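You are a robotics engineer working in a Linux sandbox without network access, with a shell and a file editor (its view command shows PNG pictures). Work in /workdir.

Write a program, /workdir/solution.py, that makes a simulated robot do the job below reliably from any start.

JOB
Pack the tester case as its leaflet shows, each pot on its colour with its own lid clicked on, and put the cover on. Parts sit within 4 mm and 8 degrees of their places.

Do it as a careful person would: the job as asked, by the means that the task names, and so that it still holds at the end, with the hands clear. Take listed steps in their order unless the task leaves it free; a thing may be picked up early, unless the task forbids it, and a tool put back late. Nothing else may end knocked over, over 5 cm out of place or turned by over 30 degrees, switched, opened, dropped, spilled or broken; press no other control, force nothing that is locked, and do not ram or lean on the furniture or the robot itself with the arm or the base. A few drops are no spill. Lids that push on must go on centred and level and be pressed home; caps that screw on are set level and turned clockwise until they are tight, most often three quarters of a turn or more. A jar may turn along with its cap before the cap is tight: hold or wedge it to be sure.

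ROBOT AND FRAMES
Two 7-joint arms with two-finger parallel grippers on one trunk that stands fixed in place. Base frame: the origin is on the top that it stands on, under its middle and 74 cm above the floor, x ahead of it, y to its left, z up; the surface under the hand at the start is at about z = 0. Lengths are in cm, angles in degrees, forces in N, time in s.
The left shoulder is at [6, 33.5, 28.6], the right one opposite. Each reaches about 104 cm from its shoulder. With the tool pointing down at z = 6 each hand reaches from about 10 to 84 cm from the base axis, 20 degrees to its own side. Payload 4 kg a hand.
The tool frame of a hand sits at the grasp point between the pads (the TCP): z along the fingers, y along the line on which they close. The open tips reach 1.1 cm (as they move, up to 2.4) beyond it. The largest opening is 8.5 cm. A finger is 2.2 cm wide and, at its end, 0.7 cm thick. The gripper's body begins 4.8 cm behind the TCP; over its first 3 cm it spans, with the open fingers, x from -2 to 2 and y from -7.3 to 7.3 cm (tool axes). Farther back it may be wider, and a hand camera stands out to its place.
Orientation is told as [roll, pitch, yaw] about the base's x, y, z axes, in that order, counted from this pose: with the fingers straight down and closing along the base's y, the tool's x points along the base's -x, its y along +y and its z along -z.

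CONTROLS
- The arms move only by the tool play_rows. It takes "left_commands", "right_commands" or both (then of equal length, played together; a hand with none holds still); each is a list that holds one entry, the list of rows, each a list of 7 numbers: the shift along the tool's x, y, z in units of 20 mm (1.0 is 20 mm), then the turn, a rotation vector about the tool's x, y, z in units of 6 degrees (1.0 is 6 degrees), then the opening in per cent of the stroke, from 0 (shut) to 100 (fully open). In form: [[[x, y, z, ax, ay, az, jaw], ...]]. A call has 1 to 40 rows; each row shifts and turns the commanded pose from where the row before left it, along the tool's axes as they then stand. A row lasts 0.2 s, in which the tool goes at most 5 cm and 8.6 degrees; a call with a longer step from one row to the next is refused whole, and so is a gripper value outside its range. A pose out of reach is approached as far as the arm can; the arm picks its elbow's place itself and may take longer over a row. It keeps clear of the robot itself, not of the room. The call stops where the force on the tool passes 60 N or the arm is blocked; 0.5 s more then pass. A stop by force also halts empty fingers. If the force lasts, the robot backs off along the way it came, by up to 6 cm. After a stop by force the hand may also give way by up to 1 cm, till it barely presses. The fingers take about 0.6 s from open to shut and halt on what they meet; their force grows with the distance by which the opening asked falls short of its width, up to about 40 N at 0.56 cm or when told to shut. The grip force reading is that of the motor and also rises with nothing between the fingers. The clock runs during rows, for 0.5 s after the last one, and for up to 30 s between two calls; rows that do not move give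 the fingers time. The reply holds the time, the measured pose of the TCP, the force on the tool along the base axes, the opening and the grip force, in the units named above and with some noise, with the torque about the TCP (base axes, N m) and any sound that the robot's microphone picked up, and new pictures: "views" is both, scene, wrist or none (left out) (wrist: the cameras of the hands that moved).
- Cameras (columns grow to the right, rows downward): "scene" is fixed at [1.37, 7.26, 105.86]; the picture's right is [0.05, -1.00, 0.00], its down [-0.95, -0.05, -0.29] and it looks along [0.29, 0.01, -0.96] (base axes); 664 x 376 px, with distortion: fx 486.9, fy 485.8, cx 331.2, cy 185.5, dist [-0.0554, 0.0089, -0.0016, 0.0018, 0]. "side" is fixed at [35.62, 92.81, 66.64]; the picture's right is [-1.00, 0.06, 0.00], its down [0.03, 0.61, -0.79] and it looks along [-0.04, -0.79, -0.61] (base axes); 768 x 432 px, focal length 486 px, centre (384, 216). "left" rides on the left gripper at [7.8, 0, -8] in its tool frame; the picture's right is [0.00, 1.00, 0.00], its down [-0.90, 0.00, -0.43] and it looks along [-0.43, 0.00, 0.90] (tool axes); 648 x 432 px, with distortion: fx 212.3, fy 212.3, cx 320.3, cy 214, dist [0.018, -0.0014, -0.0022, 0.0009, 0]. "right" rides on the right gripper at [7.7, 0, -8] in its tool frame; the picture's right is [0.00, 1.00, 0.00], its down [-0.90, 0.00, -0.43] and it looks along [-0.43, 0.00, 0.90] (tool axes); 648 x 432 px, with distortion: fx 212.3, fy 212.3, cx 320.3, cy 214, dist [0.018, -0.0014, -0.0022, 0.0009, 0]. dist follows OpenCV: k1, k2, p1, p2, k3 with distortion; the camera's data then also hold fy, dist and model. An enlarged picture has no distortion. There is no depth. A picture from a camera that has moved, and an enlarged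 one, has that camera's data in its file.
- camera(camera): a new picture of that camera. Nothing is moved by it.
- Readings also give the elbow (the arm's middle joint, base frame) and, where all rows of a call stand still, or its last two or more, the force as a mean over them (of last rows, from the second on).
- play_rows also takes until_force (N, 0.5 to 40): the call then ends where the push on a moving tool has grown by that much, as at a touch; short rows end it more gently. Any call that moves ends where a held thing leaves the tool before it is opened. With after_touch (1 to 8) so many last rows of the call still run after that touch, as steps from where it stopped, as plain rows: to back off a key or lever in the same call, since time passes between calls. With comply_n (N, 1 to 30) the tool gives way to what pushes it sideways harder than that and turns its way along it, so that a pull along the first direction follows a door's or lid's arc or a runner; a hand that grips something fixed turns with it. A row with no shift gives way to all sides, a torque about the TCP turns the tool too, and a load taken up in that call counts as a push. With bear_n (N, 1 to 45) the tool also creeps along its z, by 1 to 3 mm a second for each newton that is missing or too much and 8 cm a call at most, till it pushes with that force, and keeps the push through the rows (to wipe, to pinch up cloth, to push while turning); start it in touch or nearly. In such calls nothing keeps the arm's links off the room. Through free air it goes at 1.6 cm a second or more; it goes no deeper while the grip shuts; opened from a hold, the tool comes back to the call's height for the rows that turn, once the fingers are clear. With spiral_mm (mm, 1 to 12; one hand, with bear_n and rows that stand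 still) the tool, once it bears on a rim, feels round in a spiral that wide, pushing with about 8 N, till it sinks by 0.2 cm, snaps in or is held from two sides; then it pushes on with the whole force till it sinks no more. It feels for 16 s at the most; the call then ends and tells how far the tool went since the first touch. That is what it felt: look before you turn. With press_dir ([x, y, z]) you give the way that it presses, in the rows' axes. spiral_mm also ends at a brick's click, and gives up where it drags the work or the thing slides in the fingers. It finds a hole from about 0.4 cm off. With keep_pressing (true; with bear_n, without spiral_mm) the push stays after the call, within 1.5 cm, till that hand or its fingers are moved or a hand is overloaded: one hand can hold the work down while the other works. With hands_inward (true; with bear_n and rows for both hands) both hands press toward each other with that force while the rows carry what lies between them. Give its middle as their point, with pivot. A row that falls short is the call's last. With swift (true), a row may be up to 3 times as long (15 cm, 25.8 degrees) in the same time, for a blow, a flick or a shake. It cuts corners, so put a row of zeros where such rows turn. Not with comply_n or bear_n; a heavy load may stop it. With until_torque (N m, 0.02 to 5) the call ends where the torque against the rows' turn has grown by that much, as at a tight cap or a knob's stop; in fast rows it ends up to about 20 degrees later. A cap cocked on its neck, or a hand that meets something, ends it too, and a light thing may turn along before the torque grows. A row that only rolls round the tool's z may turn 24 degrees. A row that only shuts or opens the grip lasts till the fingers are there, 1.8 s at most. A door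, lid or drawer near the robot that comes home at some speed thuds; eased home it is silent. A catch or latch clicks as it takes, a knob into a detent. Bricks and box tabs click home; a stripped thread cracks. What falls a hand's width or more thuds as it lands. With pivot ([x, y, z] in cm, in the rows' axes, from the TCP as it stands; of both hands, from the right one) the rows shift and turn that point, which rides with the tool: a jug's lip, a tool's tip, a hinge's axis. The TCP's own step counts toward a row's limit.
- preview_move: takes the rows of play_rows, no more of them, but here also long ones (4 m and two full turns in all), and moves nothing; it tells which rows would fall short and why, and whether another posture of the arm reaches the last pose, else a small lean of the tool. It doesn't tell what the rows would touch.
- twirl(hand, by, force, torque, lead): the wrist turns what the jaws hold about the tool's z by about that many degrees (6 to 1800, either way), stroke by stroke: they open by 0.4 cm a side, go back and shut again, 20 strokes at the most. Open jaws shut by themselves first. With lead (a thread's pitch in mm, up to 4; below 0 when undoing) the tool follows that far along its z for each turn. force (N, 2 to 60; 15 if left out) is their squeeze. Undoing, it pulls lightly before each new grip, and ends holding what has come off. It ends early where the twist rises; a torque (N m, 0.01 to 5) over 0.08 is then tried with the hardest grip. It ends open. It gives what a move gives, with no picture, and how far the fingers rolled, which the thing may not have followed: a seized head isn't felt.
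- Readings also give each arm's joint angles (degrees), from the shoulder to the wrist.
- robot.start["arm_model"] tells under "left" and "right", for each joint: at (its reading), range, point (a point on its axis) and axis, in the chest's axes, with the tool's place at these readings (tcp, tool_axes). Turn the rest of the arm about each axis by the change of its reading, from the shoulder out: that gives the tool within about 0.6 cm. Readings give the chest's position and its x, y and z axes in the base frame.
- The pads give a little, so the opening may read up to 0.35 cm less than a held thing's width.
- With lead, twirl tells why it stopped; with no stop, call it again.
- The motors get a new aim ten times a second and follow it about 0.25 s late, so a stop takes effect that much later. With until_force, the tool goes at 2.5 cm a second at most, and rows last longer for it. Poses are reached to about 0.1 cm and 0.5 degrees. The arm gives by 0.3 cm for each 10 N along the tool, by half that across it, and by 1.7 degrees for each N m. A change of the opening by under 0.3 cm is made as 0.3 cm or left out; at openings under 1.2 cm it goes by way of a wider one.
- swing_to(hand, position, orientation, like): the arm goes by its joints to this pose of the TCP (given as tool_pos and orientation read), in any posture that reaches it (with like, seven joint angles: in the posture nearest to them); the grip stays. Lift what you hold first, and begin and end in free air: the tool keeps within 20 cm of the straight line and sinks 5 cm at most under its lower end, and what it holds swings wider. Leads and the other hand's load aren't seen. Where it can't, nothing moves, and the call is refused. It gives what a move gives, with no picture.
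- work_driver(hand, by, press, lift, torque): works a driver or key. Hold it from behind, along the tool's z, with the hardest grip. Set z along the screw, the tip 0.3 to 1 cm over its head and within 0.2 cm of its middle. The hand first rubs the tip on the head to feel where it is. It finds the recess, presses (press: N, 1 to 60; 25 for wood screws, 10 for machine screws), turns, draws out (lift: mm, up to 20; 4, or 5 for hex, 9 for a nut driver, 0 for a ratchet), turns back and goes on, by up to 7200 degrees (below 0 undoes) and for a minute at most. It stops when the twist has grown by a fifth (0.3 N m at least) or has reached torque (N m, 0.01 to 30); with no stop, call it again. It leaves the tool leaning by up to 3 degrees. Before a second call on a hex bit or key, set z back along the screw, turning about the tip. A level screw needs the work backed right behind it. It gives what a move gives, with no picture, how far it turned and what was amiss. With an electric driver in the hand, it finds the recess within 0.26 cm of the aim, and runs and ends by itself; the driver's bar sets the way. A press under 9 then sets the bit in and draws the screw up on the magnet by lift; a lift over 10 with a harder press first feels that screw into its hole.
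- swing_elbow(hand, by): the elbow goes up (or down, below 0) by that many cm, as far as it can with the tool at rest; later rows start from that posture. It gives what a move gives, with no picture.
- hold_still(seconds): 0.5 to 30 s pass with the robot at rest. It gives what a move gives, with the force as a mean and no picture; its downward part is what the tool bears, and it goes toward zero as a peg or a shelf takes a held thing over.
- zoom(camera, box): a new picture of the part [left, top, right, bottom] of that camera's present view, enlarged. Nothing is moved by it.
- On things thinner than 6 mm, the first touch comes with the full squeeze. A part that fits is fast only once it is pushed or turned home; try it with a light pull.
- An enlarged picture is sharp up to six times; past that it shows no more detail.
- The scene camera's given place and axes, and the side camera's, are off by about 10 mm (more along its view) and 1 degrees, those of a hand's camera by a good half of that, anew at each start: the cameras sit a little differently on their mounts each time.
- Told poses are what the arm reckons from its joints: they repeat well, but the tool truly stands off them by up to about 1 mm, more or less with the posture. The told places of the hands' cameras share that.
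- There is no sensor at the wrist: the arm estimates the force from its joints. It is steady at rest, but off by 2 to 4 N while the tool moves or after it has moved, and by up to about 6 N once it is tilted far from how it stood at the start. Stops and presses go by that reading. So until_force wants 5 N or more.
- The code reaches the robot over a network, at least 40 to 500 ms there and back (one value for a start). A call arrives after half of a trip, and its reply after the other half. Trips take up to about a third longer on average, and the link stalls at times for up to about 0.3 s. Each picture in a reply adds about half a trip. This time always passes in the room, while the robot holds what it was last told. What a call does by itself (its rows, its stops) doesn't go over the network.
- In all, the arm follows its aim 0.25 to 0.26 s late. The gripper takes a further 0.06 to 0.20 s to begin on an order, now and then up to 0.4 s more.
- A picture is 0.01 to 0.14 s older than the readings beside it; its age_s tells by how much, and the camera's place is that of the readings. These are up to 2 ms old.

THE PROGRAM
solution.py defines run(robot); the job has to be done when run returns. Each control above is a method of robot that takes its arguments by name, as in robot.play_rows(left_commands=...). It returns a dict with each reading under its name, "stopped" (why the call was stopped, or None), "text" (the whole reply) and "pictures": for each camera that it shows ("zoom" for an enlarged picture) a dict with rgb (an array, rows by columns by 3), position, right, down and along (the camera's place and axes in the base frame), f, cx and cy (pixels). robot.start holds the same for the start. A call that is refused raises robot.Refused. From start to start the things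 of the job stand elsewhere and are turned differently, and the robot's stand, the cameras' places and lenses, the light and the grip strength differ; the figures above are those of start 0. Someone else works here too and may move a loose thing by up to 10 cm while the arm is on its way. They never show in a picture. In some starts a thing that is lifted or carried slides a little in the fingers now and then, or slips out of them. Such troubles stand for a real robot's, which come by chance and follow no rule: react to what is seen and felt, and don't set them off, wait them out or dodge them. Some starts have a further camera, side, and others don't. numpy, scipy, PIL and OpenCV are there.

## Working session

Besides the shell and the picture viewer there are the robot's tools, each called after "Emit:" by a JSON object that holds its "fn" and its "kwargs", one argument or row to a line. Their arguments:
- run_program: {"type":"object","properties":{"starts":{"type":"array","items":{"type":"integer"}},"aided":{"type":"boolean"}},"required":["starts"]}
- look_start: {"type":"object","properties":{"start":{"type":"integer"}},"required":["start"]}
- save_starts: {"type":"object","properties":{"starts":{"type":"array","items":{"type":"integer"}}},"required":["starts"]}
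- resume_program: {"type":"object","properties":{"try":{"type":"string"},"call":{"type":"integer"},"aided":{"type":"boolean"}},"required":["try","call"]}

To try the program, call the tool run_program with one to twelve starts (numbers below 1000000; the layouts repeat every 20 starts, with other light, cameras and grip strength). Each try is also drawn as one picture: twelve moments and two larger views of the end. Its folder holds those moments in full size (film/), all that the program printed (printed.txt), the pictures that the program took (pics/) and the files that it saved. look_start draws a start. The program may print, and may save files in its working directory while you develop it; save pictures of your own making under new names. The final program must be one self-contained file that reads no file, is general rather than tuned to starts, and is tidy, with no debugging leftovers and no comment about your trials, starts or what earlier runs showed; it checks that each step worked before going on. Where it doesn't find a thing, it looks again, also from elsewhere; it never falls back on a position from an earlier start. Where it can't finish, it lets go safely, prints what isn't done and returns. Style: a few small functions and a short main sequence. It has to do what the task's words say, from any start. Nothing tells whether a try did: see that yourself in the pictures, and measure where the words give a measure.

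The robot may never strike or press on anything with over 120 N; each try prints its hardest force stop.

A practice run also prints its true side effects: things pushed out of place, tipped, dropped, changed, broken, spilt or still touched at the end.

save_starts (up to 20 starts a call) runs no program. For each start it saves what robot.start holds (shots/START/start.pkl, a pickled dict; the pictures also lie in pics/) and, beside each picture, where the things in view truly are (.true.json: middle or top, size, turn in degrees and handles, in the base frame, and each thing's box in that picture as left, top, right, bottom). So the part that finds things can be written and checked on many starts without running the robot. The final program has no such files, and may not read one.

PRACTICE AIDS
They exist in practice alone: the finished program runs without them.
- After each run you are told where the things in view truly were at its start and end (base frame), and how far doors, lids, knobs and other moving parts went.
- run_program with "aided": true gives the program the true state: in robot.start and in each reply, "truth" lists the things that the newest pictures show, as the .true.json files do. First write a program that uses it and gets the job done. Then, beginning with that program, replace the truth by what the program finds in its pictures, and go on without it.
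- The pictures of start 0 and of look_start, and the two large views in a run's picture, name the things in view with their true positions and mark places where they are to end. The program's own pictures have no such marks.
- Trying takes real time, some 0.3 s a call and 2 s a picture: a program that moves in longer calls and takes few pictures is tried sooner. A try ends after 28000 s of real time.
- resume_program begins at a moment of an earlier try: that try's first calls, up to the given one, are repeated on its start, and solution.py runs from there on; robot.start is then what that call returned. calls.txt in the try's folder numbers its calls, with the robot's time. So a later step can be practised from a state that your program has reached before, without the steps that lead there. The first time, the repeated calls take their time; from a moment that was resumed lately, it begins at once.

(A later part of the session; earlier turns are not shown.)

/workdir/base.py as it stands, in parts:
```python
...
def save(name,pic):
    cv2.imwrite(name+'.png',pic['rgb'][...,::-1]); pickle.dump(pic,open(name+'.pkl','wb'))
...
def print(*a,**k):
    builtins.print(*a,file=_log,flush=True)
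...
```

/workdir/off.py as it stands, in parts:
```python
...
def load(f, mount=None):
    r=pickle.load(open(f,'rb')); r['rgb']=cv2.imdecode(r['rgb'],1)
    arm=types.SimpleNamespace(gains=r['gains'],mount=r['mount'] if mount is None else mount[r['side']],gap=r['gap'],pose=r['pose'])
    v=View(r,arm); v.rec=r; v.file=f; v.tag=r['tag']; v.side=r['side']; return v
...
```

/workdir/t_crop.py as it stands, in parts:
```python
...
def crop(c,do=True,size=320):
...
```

```bash
cd /workdir && ls && cmp solution.py tmp/final_v11.py && echo same && wc -l solution.py && cat tmp/measure.py | head -80
```

```text
0
__pycache__
base.py
build.sh
bundle.py
bundle2.py
col.py
core.py
ed.py
fake.py
final.sh
fitcase.py
geo.py
kin.py
mkresume.py
mont.py
off.py
pics
prof.py
runs
seg.sh
shots
solution.py
src
start0
t_bias.py
t_cal.py
t_cand.py
t_case.py
t_casefit.py
t_cover.py
t_crop.py
t_d.py
t_drift.py
t_drops.py
t_dry.py
t_edge.py
t_face.py
t_find.py
t_flip.py
t_flip2.py
t_held.py
t_look.py
t_paint.py
t_paper.py
t_plan.py
t_refind.py
t_replay.py
t_route.py
t_same.py
t_spiral.py
t_stuck.py
t_stuck2.py
t_survey.py
t_wb.py
tmp
truth.py
same
1560 solution.py
import numpy as np
# order: R O Y G B P pots, two rollers, two brushes (x, y, yaw), swatch (x, y, yaw), cover (x, y, yaw); heights all read as seated
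D={140:"39.1 23.7 38.7 18.3 38.4 13.0 33.6 24.1 33.2 18.7 32.9 13.4 38.0 7.2 32.6 7.6|24.4 21.9 -93 23.9 10.9 -95 28.2 16.3 -93 31.8 15.9 -93",
141:"38.9 24.0 38.7 18.5 38.5 13.2 33.4 24.2 33.2 18.7 33.1 13.4 38.4 7.4 33.0 7.6|24.2 21.6 -90 24.0 10.6 -91 28.3 16.1 -92 31.8 16.0 -92",
144:"38.8 23.5 38.6 18.1 38.5 12.7 33.3 23.7 33.1 18.2 33.0 13.0 38.3 7.0 32.9 7.1|24.1 21.2 -92 23.8 10.3 -90 28.2 15.7 -92 31.8 15.4 -92",
145:"39.0 23.1 39.1 17.6 39.3 12.3 33.5 22.9 33.6 17.4 33.8 12.1 39.5 6.5 34.0 6.3|24.5 19.8 -87 24.8 9.0 -89 28.8 14.4 -89 32.4 14.6 -88",
146:"38.3 23.6 38.2 18.2 38.0 12.8 32.8 23.8 32.6 18.4 32.5 13.0 37.8 7.1 32.4 7.2|23.8 21.2 -92 23.3 10.4 -91 27.6 15.8 -91 31.2 15.5 -92",
147:"38.3 23.4 38.1 18.0 37.9 12.6 32.9 23.6 32.6 18.1 32.5 12.8 37.7 6.8 32.3 7.0|23.8 21.1 -93 23.3 10.1 -91 27.5 15.5 -92 31.2 15.4 -92",
148:"39.3 18.7 39.0 13.2 38.6 8.0 33.9 19.1 33.5 13.6 33.2 8.3 38.2 2.2 32.8 2.6|24.8 17.0 -94 23.9 6.1 -94 28.4 11.2 -94 31.9 11.0 -94",
149:"39.6 22.8 39.2 17.4 38.8 12.0 34.2 23.2 33.8 17.8 33.4 12.5 38.4 6.3 33.0 6.6|24.8 21.2 -94 24.1 10.2 -93 28.6 15.4 -94 32.2 15.1 -94",
151:"34.3 17.6 34.1 12.2 34.0 6.8 28.9 17.8 28.6 12.4 28.4 7.0 33.7 1.1 28.3 1.3|19.8 15.3 -91 19.3 4.3 -92 23.6 9.7 -92 27.2 9.7 -92",
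155:"38.4 3.0 38.0 -2.4 37.6 -7.7 32.9 3.3 32.5 -2.0 32.2 -7.3 37.2 -13.4 31.8 -13.1|23.7 1.4 -96 23.0 -9.5 -95 27.3 -4.4 -94 31.0 -4.7 -94",
158:"34.2 7.7 33.6 2.3 33.1 -3.0 28.7 8.2 28.2 2.9 27.7 -2.5 32.6 -8.7 27.2 -8.2|19.6 6.4 -96 18.4 -4.4 -94 23.0 0.6 -95 26.5 0.1 -95",
159:"39.4 24.0 39.4 18.5 39.4 13.2 33.9 24.0 33.9 18.6 33.9 13.2 39.3 7.4 33.9 7.5|25.0 21.3 -91 25.0 10.5 -92 29.0 15.8 -90 32.6 15.8 -90"}
S=np.array([complex(x,y) for x in (6.8,1.4) for y in (8.2,2.8,-2.6)]+[6.8-8.3j,1.4-8.3j,-7.73+5.5j,-7.73-5.5j,-3.63,0])
for k,v in D.items():
    a,b=[np.array(t.split(),float) for t in v.split('|')]; b=b.reshape(-1,3)
    P=np.r_[a[::2]+1j*a[1::2],b[:,0]+1j*b[:,1]]
    r=((P[:8]-P[:8].mean())*np.conj(S[:8]-S[:8].mean())).sum(); r/=abs(r); c=P[:8].mean()-r*S[:8].mean()
    e=abs((P-c)/r-S); print(k,'case',np.round([c.real,c.imag,np.degrees(np.angle(r))],1),'worst mm %.1f'%(10*e.max()),'worst deg %.1f'%abs(b[:,2]+90-np.degrees(np.angle(r))).max())
```

```bash
cd /workdir && ls -d */ && ls tries 2>/dev/null | tail -25
```

```text
__pycache__/
pics/
runs/
shots/
src/
start0/
tmp/
```

```bash
cd /workdir && ls runs | tail -25; ls runs/034* | head -40
```

```text
032_start137
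032_start138
032_start139
032_start142
032_start143
033_start140
033_start141
033_start144
033_start145
033_start146
033_start147
033_start148
033_start149
033_start151
033_start155
033_start158
033_start159
034_start150
034_start152
034_start153
034_start154
034_start156
034_start157
034_start162
034_start163
runs/034_start150:
calls.txt
film
film.png
pics
printed.txt
solution.py

runs/034_start152:
calls.txt
film
film.png
pics
printed.txt
solution.py

runs/034_start153:
calls.txt
film
film.png
pics
printed.txt
solution.py

runs/034_start154:
calls.txt
film
film.png
pics
printed.txt
solution.py

runs/034_start156:
calls.txt
film
film.png
pics
printed.txt
solution.py
```

```bash
cd /workdir && cat > tmp/pre034.py <<'E'
import json,glob,numpy as np
from PIL import Image, ImageDraw
tiles=[]
for d in sorted(glob.glob('runs/034_start*')):
    best=None
    for j in sorted(glob.glob(d+'/pics/*_zoom.json')):
        c=json.load(open(j))
        p=c.get('position'); f=c.get('f')
        if p and 25<p[2]<30 and 380<f<480 and p[0]<42: best=j
    print(d,best)
    if best:
        im=Image.open(best.replace('.json','.png')).convert('RGB'); im.thumbnail((640,480))
        ImageDraw.Draw(im).text((5,5),d[-8:],fill=(255,0,0)); tiles.append(im)
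w=max(t.width for t in tiles);h=max(t.height for t in tiles)
for k in range(0,len(tiles),4):
    M=Image.new('RGB',(2*w,2*h))
    for i,t in enumerate(tiles[k:k+4]): M.paste(t,((i%2)*w,(i//2)*h))
    M.save(f'tmp/pre034_{k//4}.png')
E
python3 tmp/pre034.py; for d in runs/034_start*; do echo == $d; cmp $d/solution.py solution.py; cat $d/printed.txt | tail -8; done
```

```text
runs/034_start150 runs/034_start150/pics/441_zoom.json
runs/034_start152 runs/034_start152/pics/491_zoom.json
runs/034_start153 runs/034_start153/pics/439_zoom.json
runs/034_start154 runs/034_start154/pics/467_zoom.json
runs/034_start156 runs/034_start156/pics/454_zoom.json
runs/034_start157 runs/034_start157/pics/487_zoom.json
runs/034_start162 runs/034_start162/pics/496_zoom.json
runs/034_start163 runs/034_start163/pics/433_zoom.json
== runs/034_start150
The case is packed and covered.
== runs/034_start152
The case is packed and covered.
== runs/034_start153
The case is packed and covered.
== runs/034_start154
swatch book: stopped (left hand): the held thing left the tool; the commanded pose is now the measured one
The case is packed and covered.
== runs/034_start156
roller: the fingers did not close on it
The case is packed and covered.
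== runs/034_start157
red pot: the fingers did not close on it
The case is packed and covered.
== runs/034_start162
yellow pot: the fingers did not close on it
The case is packed and covered.
== runs/034_start163
The case is packed and covered.
```

View /workdir/tmp/pre034_0.png

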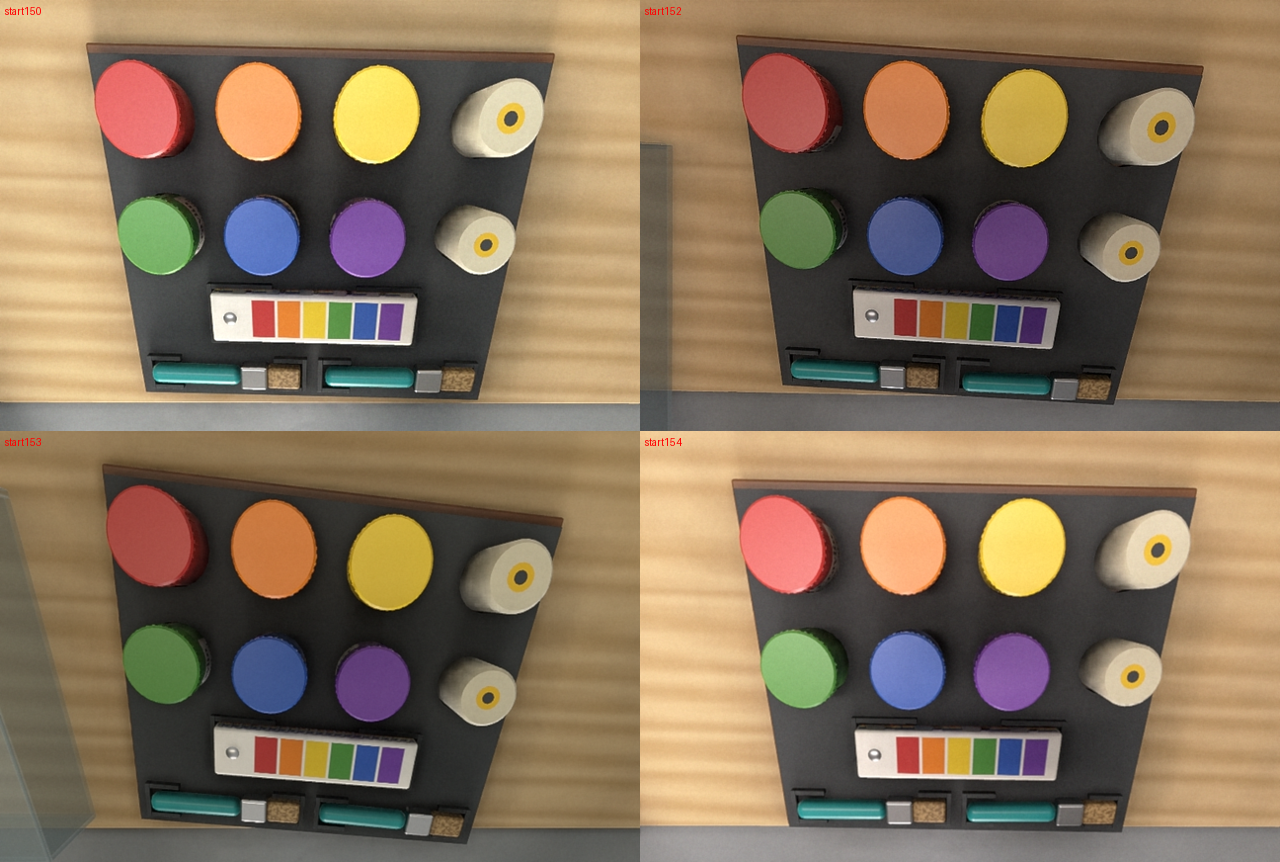

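View /workdir/tmp/pre034_1.png

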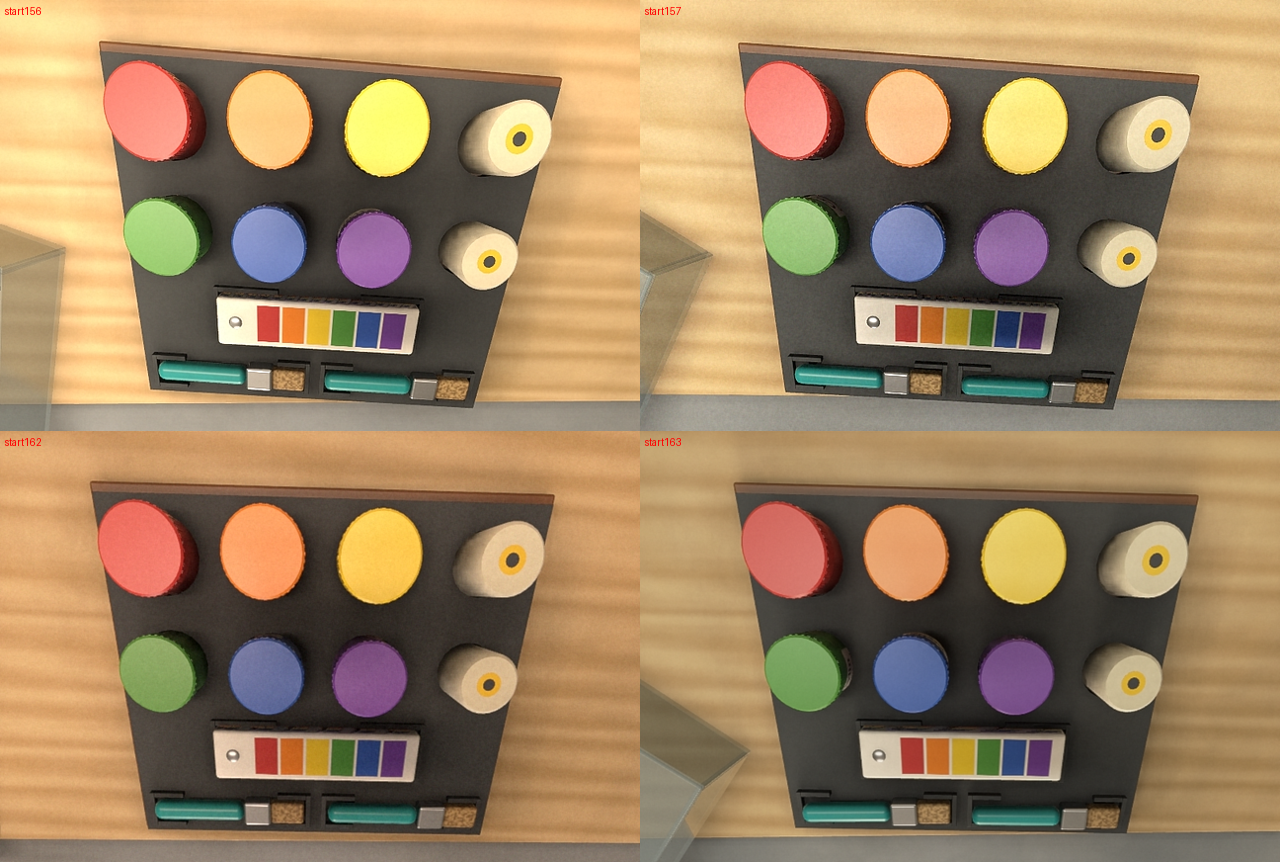

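View /workdir/runs/034_start150/film.png

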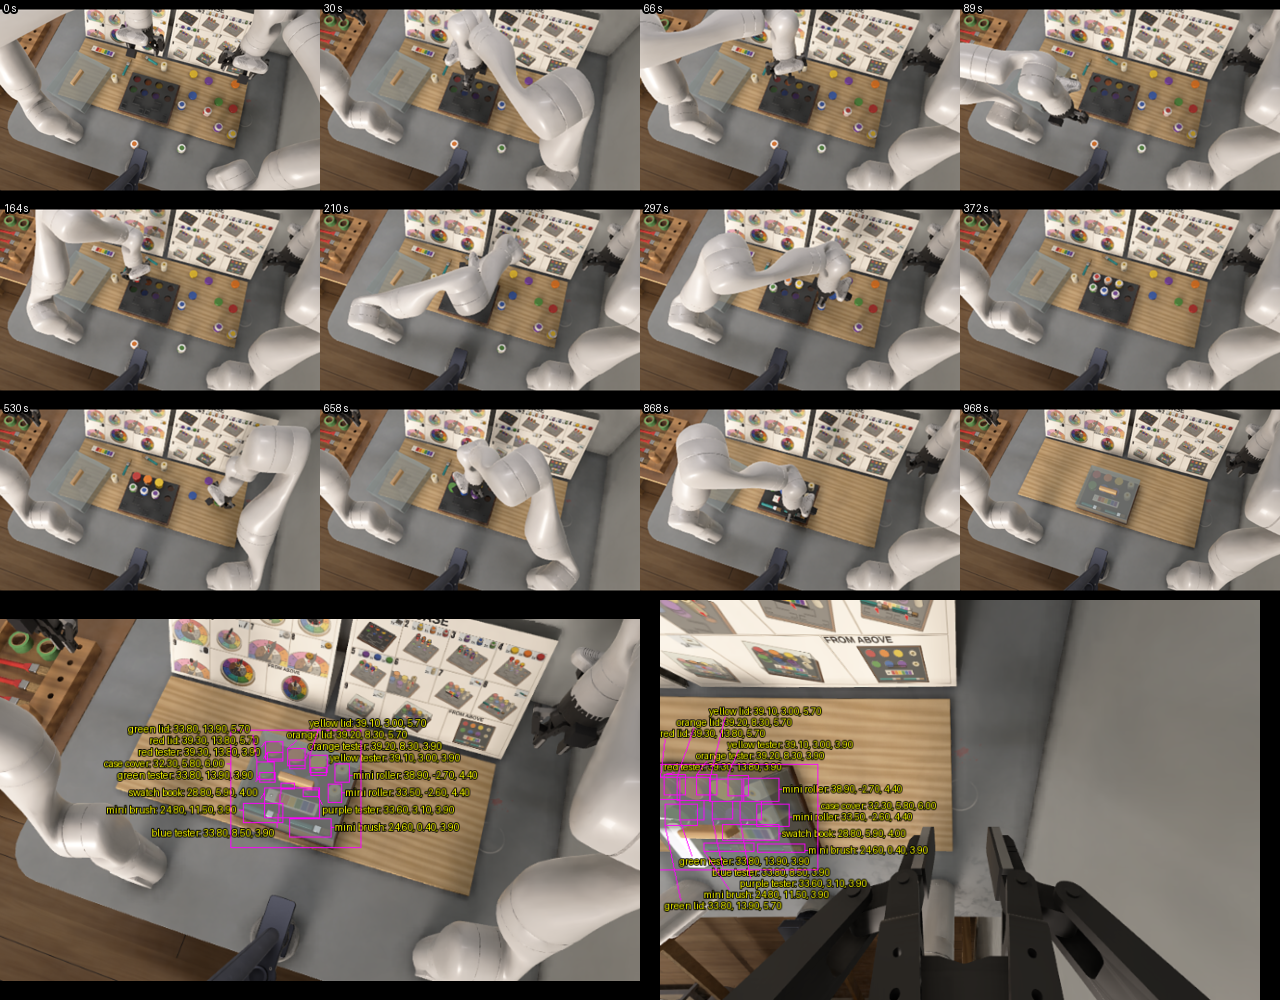

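```bash
cd /workdir && ls -la runs/034_start150/film; python3 -c "
from PIL import Image; print(Image.open('runs/034_start150/film.png').size)"; tail -3 runs/034_start150/calls.txt | cut -c1-300
```

```text
total 3248
drwxr-xr-x 2 agent agent   4096 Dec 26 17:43 .
drwxr-xr-x 4 agent agent   4096 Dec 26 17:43 ..
-rw-r--r-- 1 agent agent 285129 Jan  1  1970 00_0s.png
-rw-r--r-- 1 agent agent 261764 Jan  1  1970 01_30s.png
-rw-r--r-- 1 agent agent 269967 Jan  1  1970 02_66s.png
-rw-r--r-- 1 agent agent 283226 Jan  1  1970 03_89s.png
-rw-r--r-- 1 agent agent 278450 Jan  1  1970 04_164s.png
-rw-r--r-- 1 agent agent 276913 Jan  1  1970 05_210s.png
-rw-r--r-- 1 agent agent 272765 Jan  1  1970 06_297s.png
-rw-r--r-- 1 agent agent 279117 Jan  1  1970 07_372s.png
-rw-r--r-- 1 agent agent 270459 Jan  1  1970 08_530s.png
-rw-r--r-- 1 agent agent 260380 Jan  1  1970 09_658s.png
-rw-r--r-- 1 agent agent 274355 Jan  1  1970 10_868s.png
-rw-r--r-- 1 agent agent 285420 Jan  1  1970 11_968s.png
(1280, 1000)
409 955.7 s zoom
410 966.5 s swing_to
411 967.8 s play_rows
```

```bash
cd /workdir && python3 - <<'E'
import glob
from PIL import Image, ImageDraw
ds=sorted(glob.glob('runs/034_start*'))
for k in range(0,8,2):
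    M=Image.new('RGB',(1500,1400))
    for i,d in enumerate(ds[k:k+2]):
        im=Image.open(d+'/film.png').convert('RGB').crop((40,660,560,902)).resize((1500,700),Image.LANCZOS)
        ImageDraw.Draw(im).text((5,5),d[-8:],fill=(255,0,0))
        M.paste(im,(0,700*i))
    M.save(f'tmp/end034_{k//2}.png')
E
```

```text
(no output)
```

View /workdir/tmp/end034_0.png

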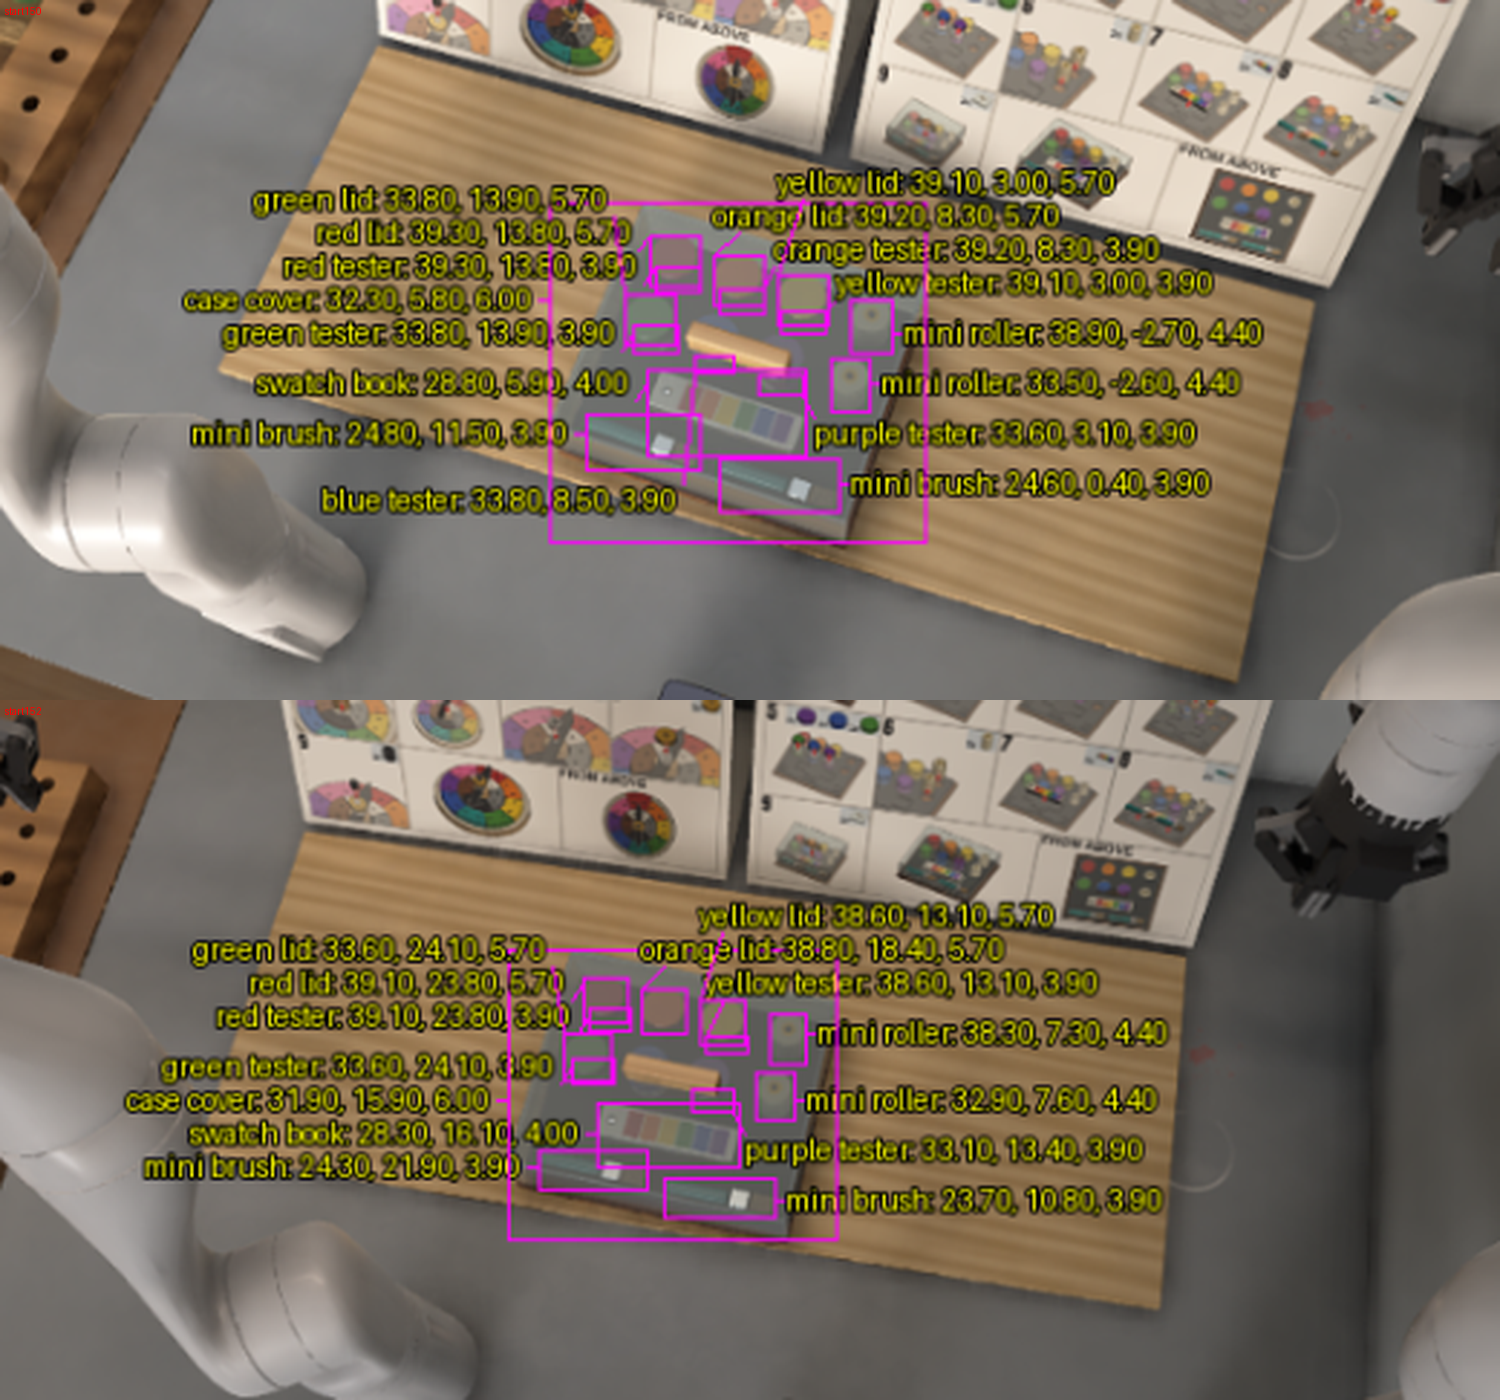

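View /workdir/tmp/end034_1.png

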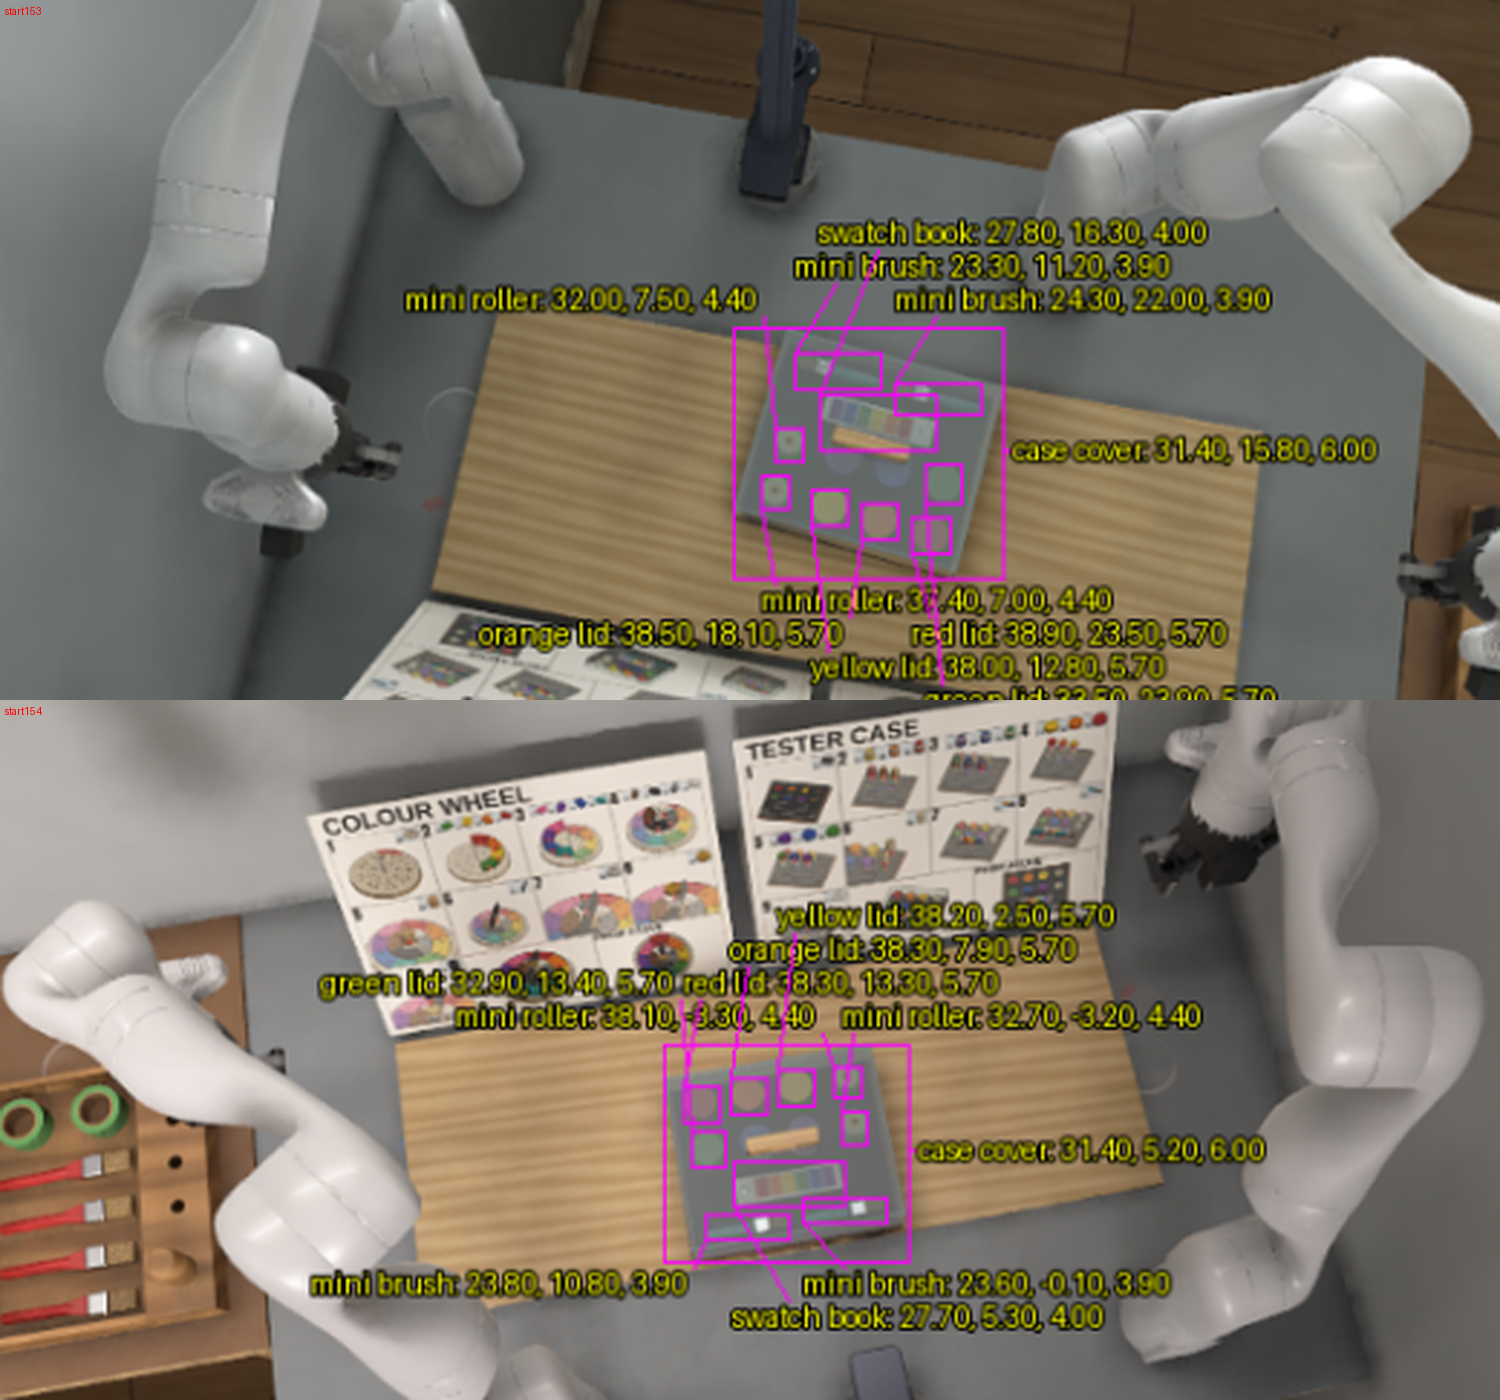

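View /workdir/tmp/end034_2.png

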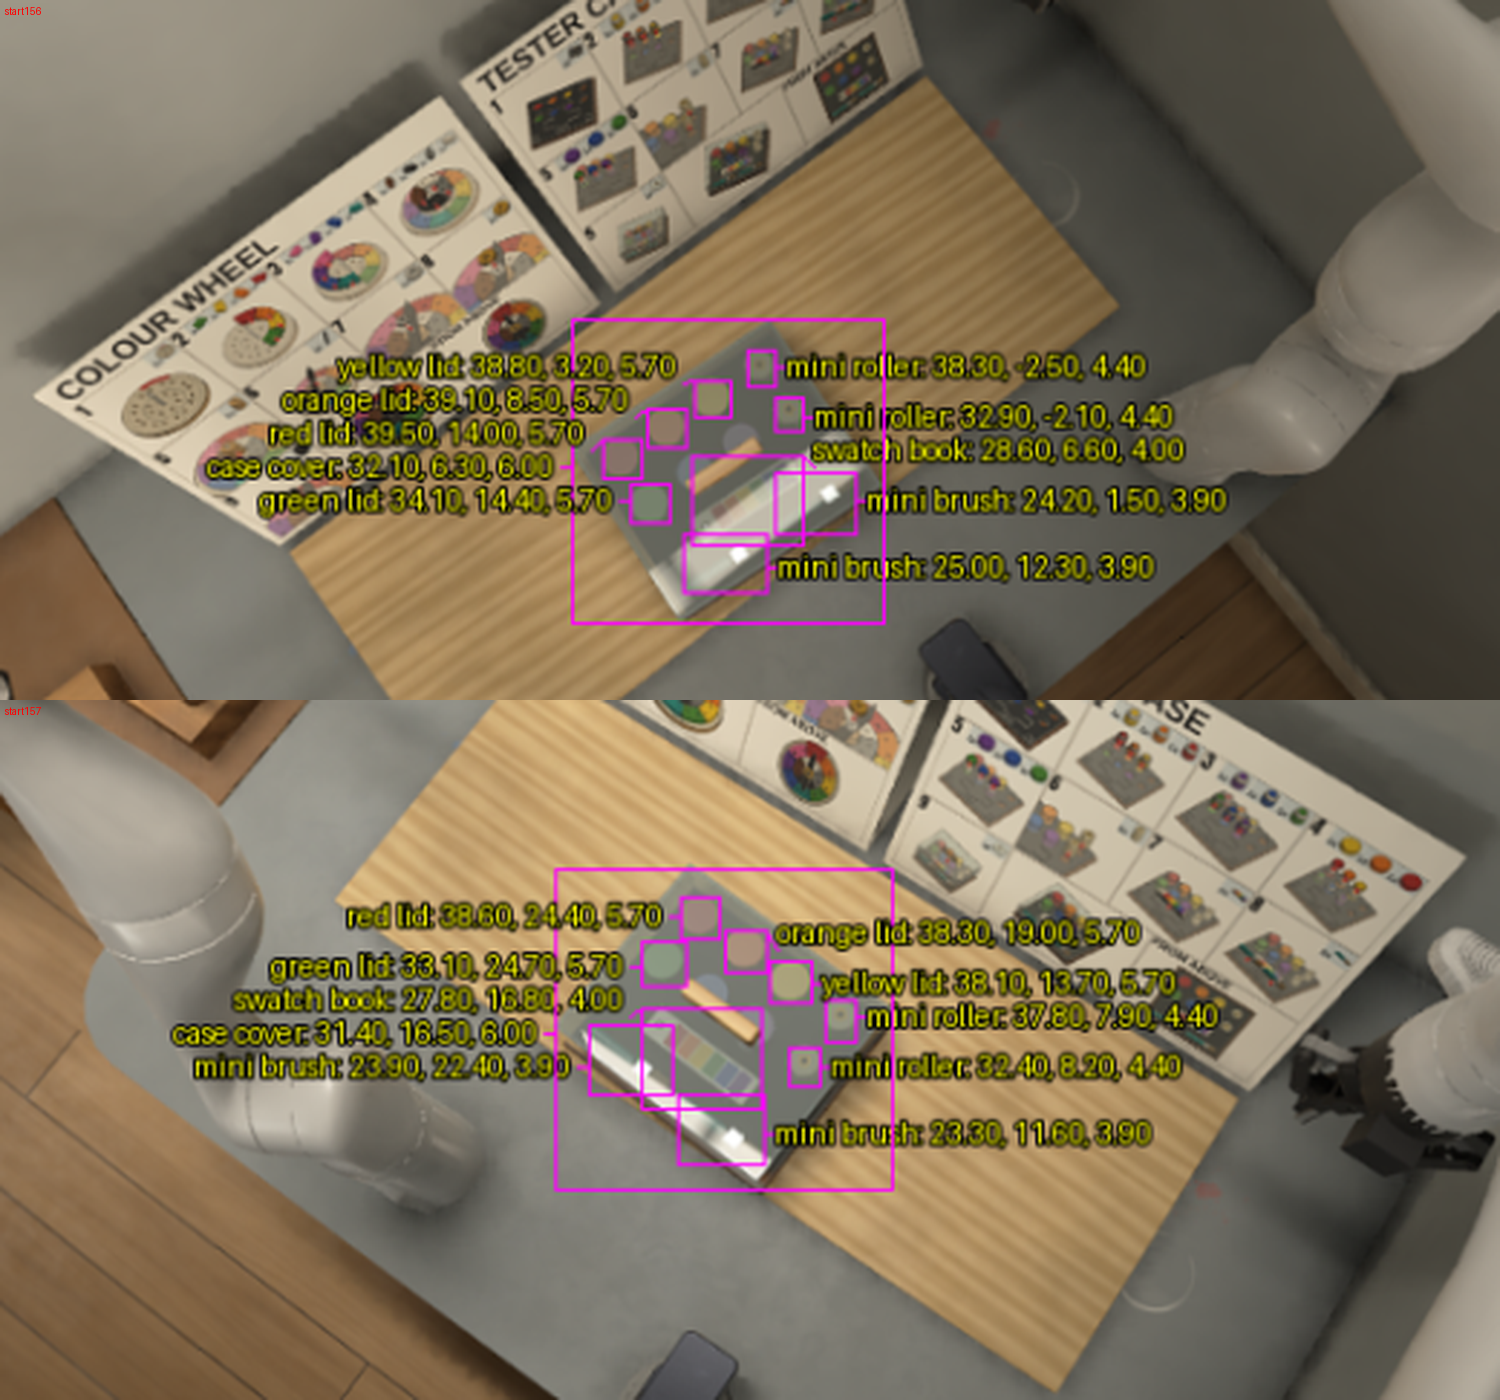

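View /workdir/tmp/end034_3.png

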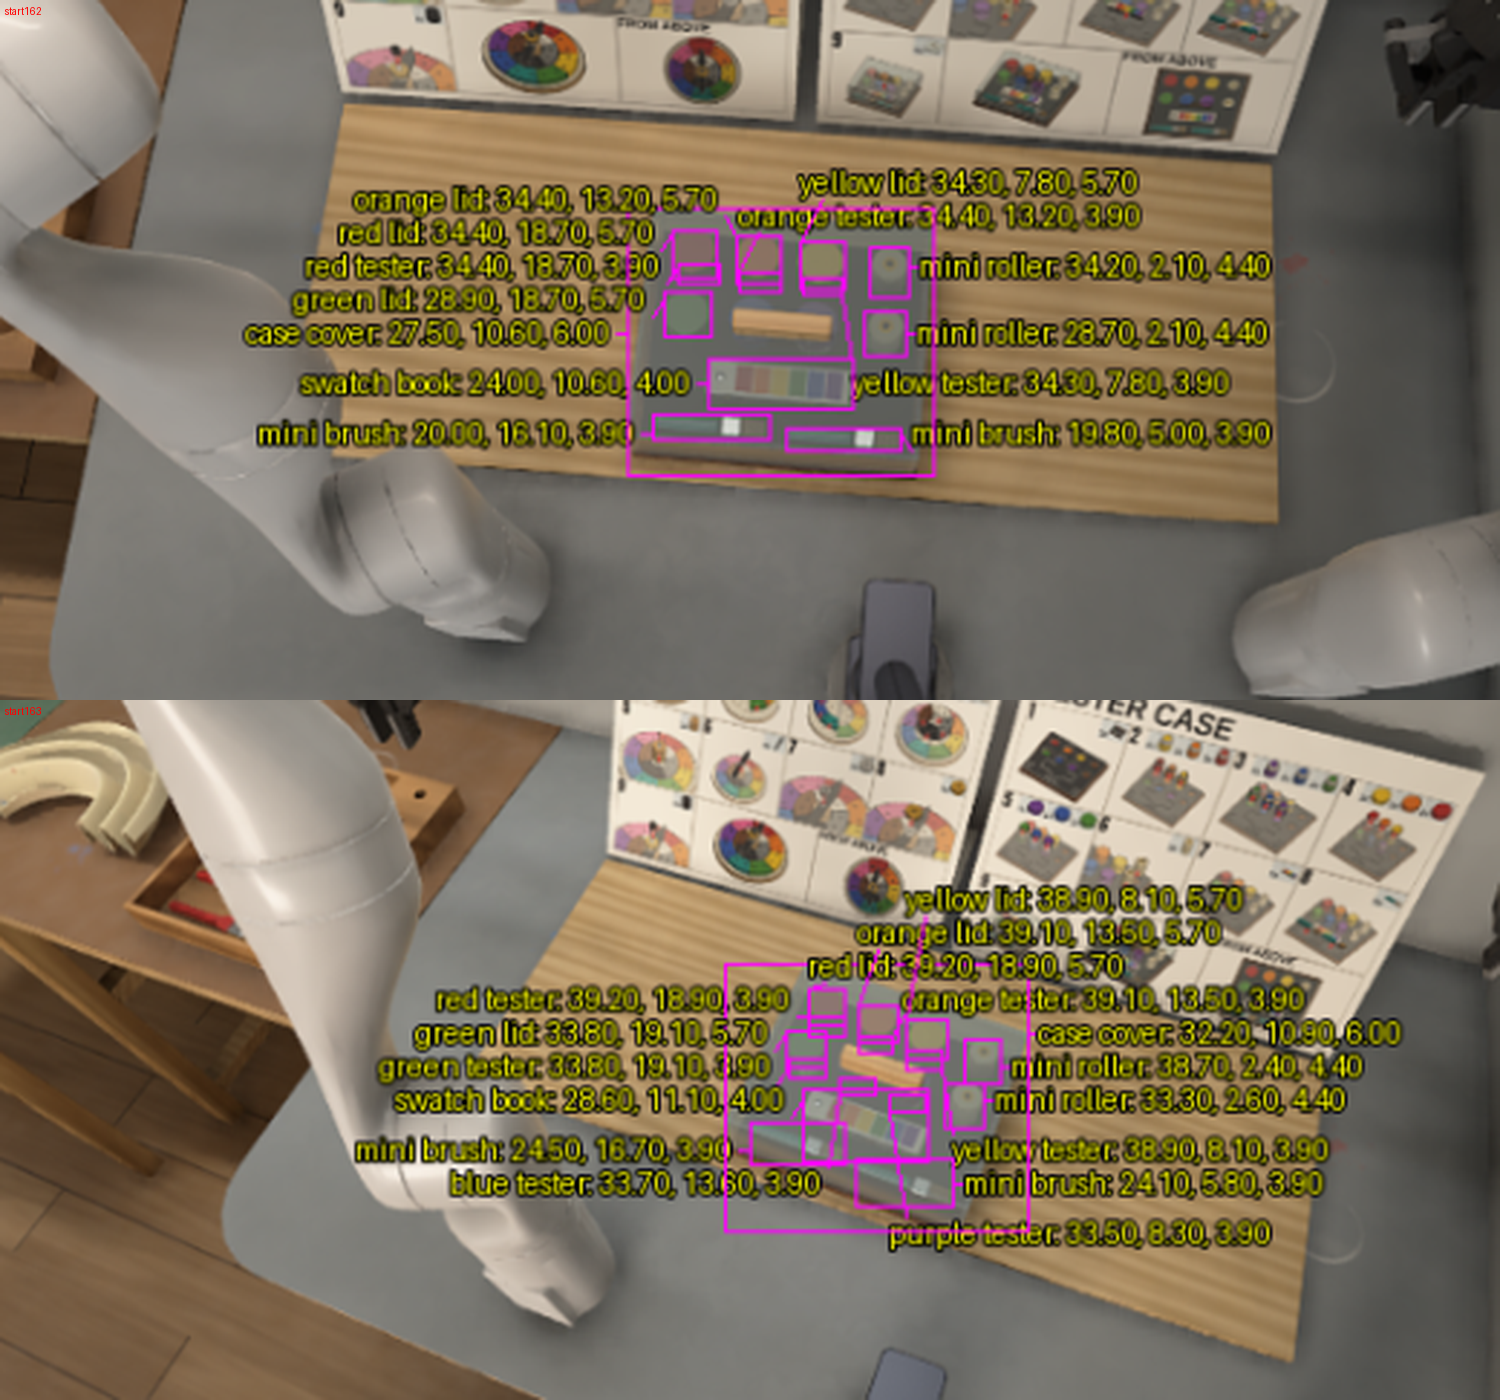

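```bash
cd /workdir && python3 - <<'E'
import numpy as np
# R O Y G, two rollers, two brushes, swatch, cover
D={150:"39.3 13.8 39.2 8.3 39.1 3.0 33.8 13.9 38.9 -2.7 33.5 -2.6 24.8 11.5 24.6 0.4 28.8 5.9 32.3 5.8",
152:"39.1 23.8 38.8 18.4 38.6 13.1 33.6 24.1 38.3 7.3 32.9 7.6 24.3 21.9 23.7 10.8 28.3 16.1 31.9 15.9",
153:"38.9 23.5 38.5 18.1 38.0 12.8 33.5 23.9 37.4 7.0 32.0 7.5 24.3 22.0 23.3 11.2 27.8 16.3 31.4 15.8",
154:"38.3 13.3 38.3 7.9 38.2 2.5 32.9 13.4 38.1 -3.3 32.7 -3.2 23.8 10.8 23.6 -0.1 27.7 5.3 31.4 5.2",
156:"39.5 14.0 39.1 8.5 38.8 3.2 34.1 14.4 38.3 -2.5 32.9 -2.1 25.0 12.3 24.2 1.5 28.6 6.6 32.1 6.3",
157:"38.6 24.4 38.3 19.0 38.1 13.7 33.1 24.7 37.8 7.9 32.4 8.2 23.9 22.4 23.3 11.6 27.8 16.8 31.4 16.5",
162:"34.4 18.7 34.4 13.2 34.3 7.8 28.9 18.7 34.2 2.1 28.7 2.1 20.0 16.1 19.8 5.0 24.0 10.6 27.5 10.6",
163:"39.2 18.9 39.1 13.5 38.9 8.1 33.8 19.1 38.7 2.4 33.3 2.6 24.5 16.7 24.1 5.8 28.6 11.1 32.2 10.9"}
S=np.array([6.8+8.2j,6.8+2.8j,6.8-2.6j,1.4+8.2j,6.8-8.3j,1.4-8.3j,-7.73+5.5j,-7.73-5.5j,-3.63,0])
for k,v in D.items():
    a=np.array(v.split(),float); P=a[::2]+1j*a[1::2]
    r=((P[:6]-P[:6].mean())*np.conj(S[:6]-S[:6].mean())).sum(); r/=abs(r); c=P[:6].mean()-r*S[:6].mean()
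    e=abs((P-c)/r-S); print(k,np.round([c.real,c.imag,np.degrees(np.angle(r))],1),'worst mm %.1f'%(10*e.max()))
E
python3 -m py_compile solution.py && grep -nE "open\(|\.save\(|imwrite|pickle|truth" solution.py; cmp solution.py runs/034_start163/solution.py && echo final-is-tested-file
```

```text
150 [32.3  5.7 -1.2] worst mm 1.6
152 [31.9 15.9 -2.6] worst mm 2.2
153 [31.4 15.9 -5.1] worst mm 1.3
154 [31.4  5.2 -0.7] worst mm 1.4
156 [32.1  6.3 -4.2] worst mm 2.3
157 [31.4 16.5 -2.6] worst mm 2.3
162 [27.5 10.5 -0.7] worst mm 1.8
163 [32.2 10.9 -1.8] worst mm 2.1
final-is-tested-file
```

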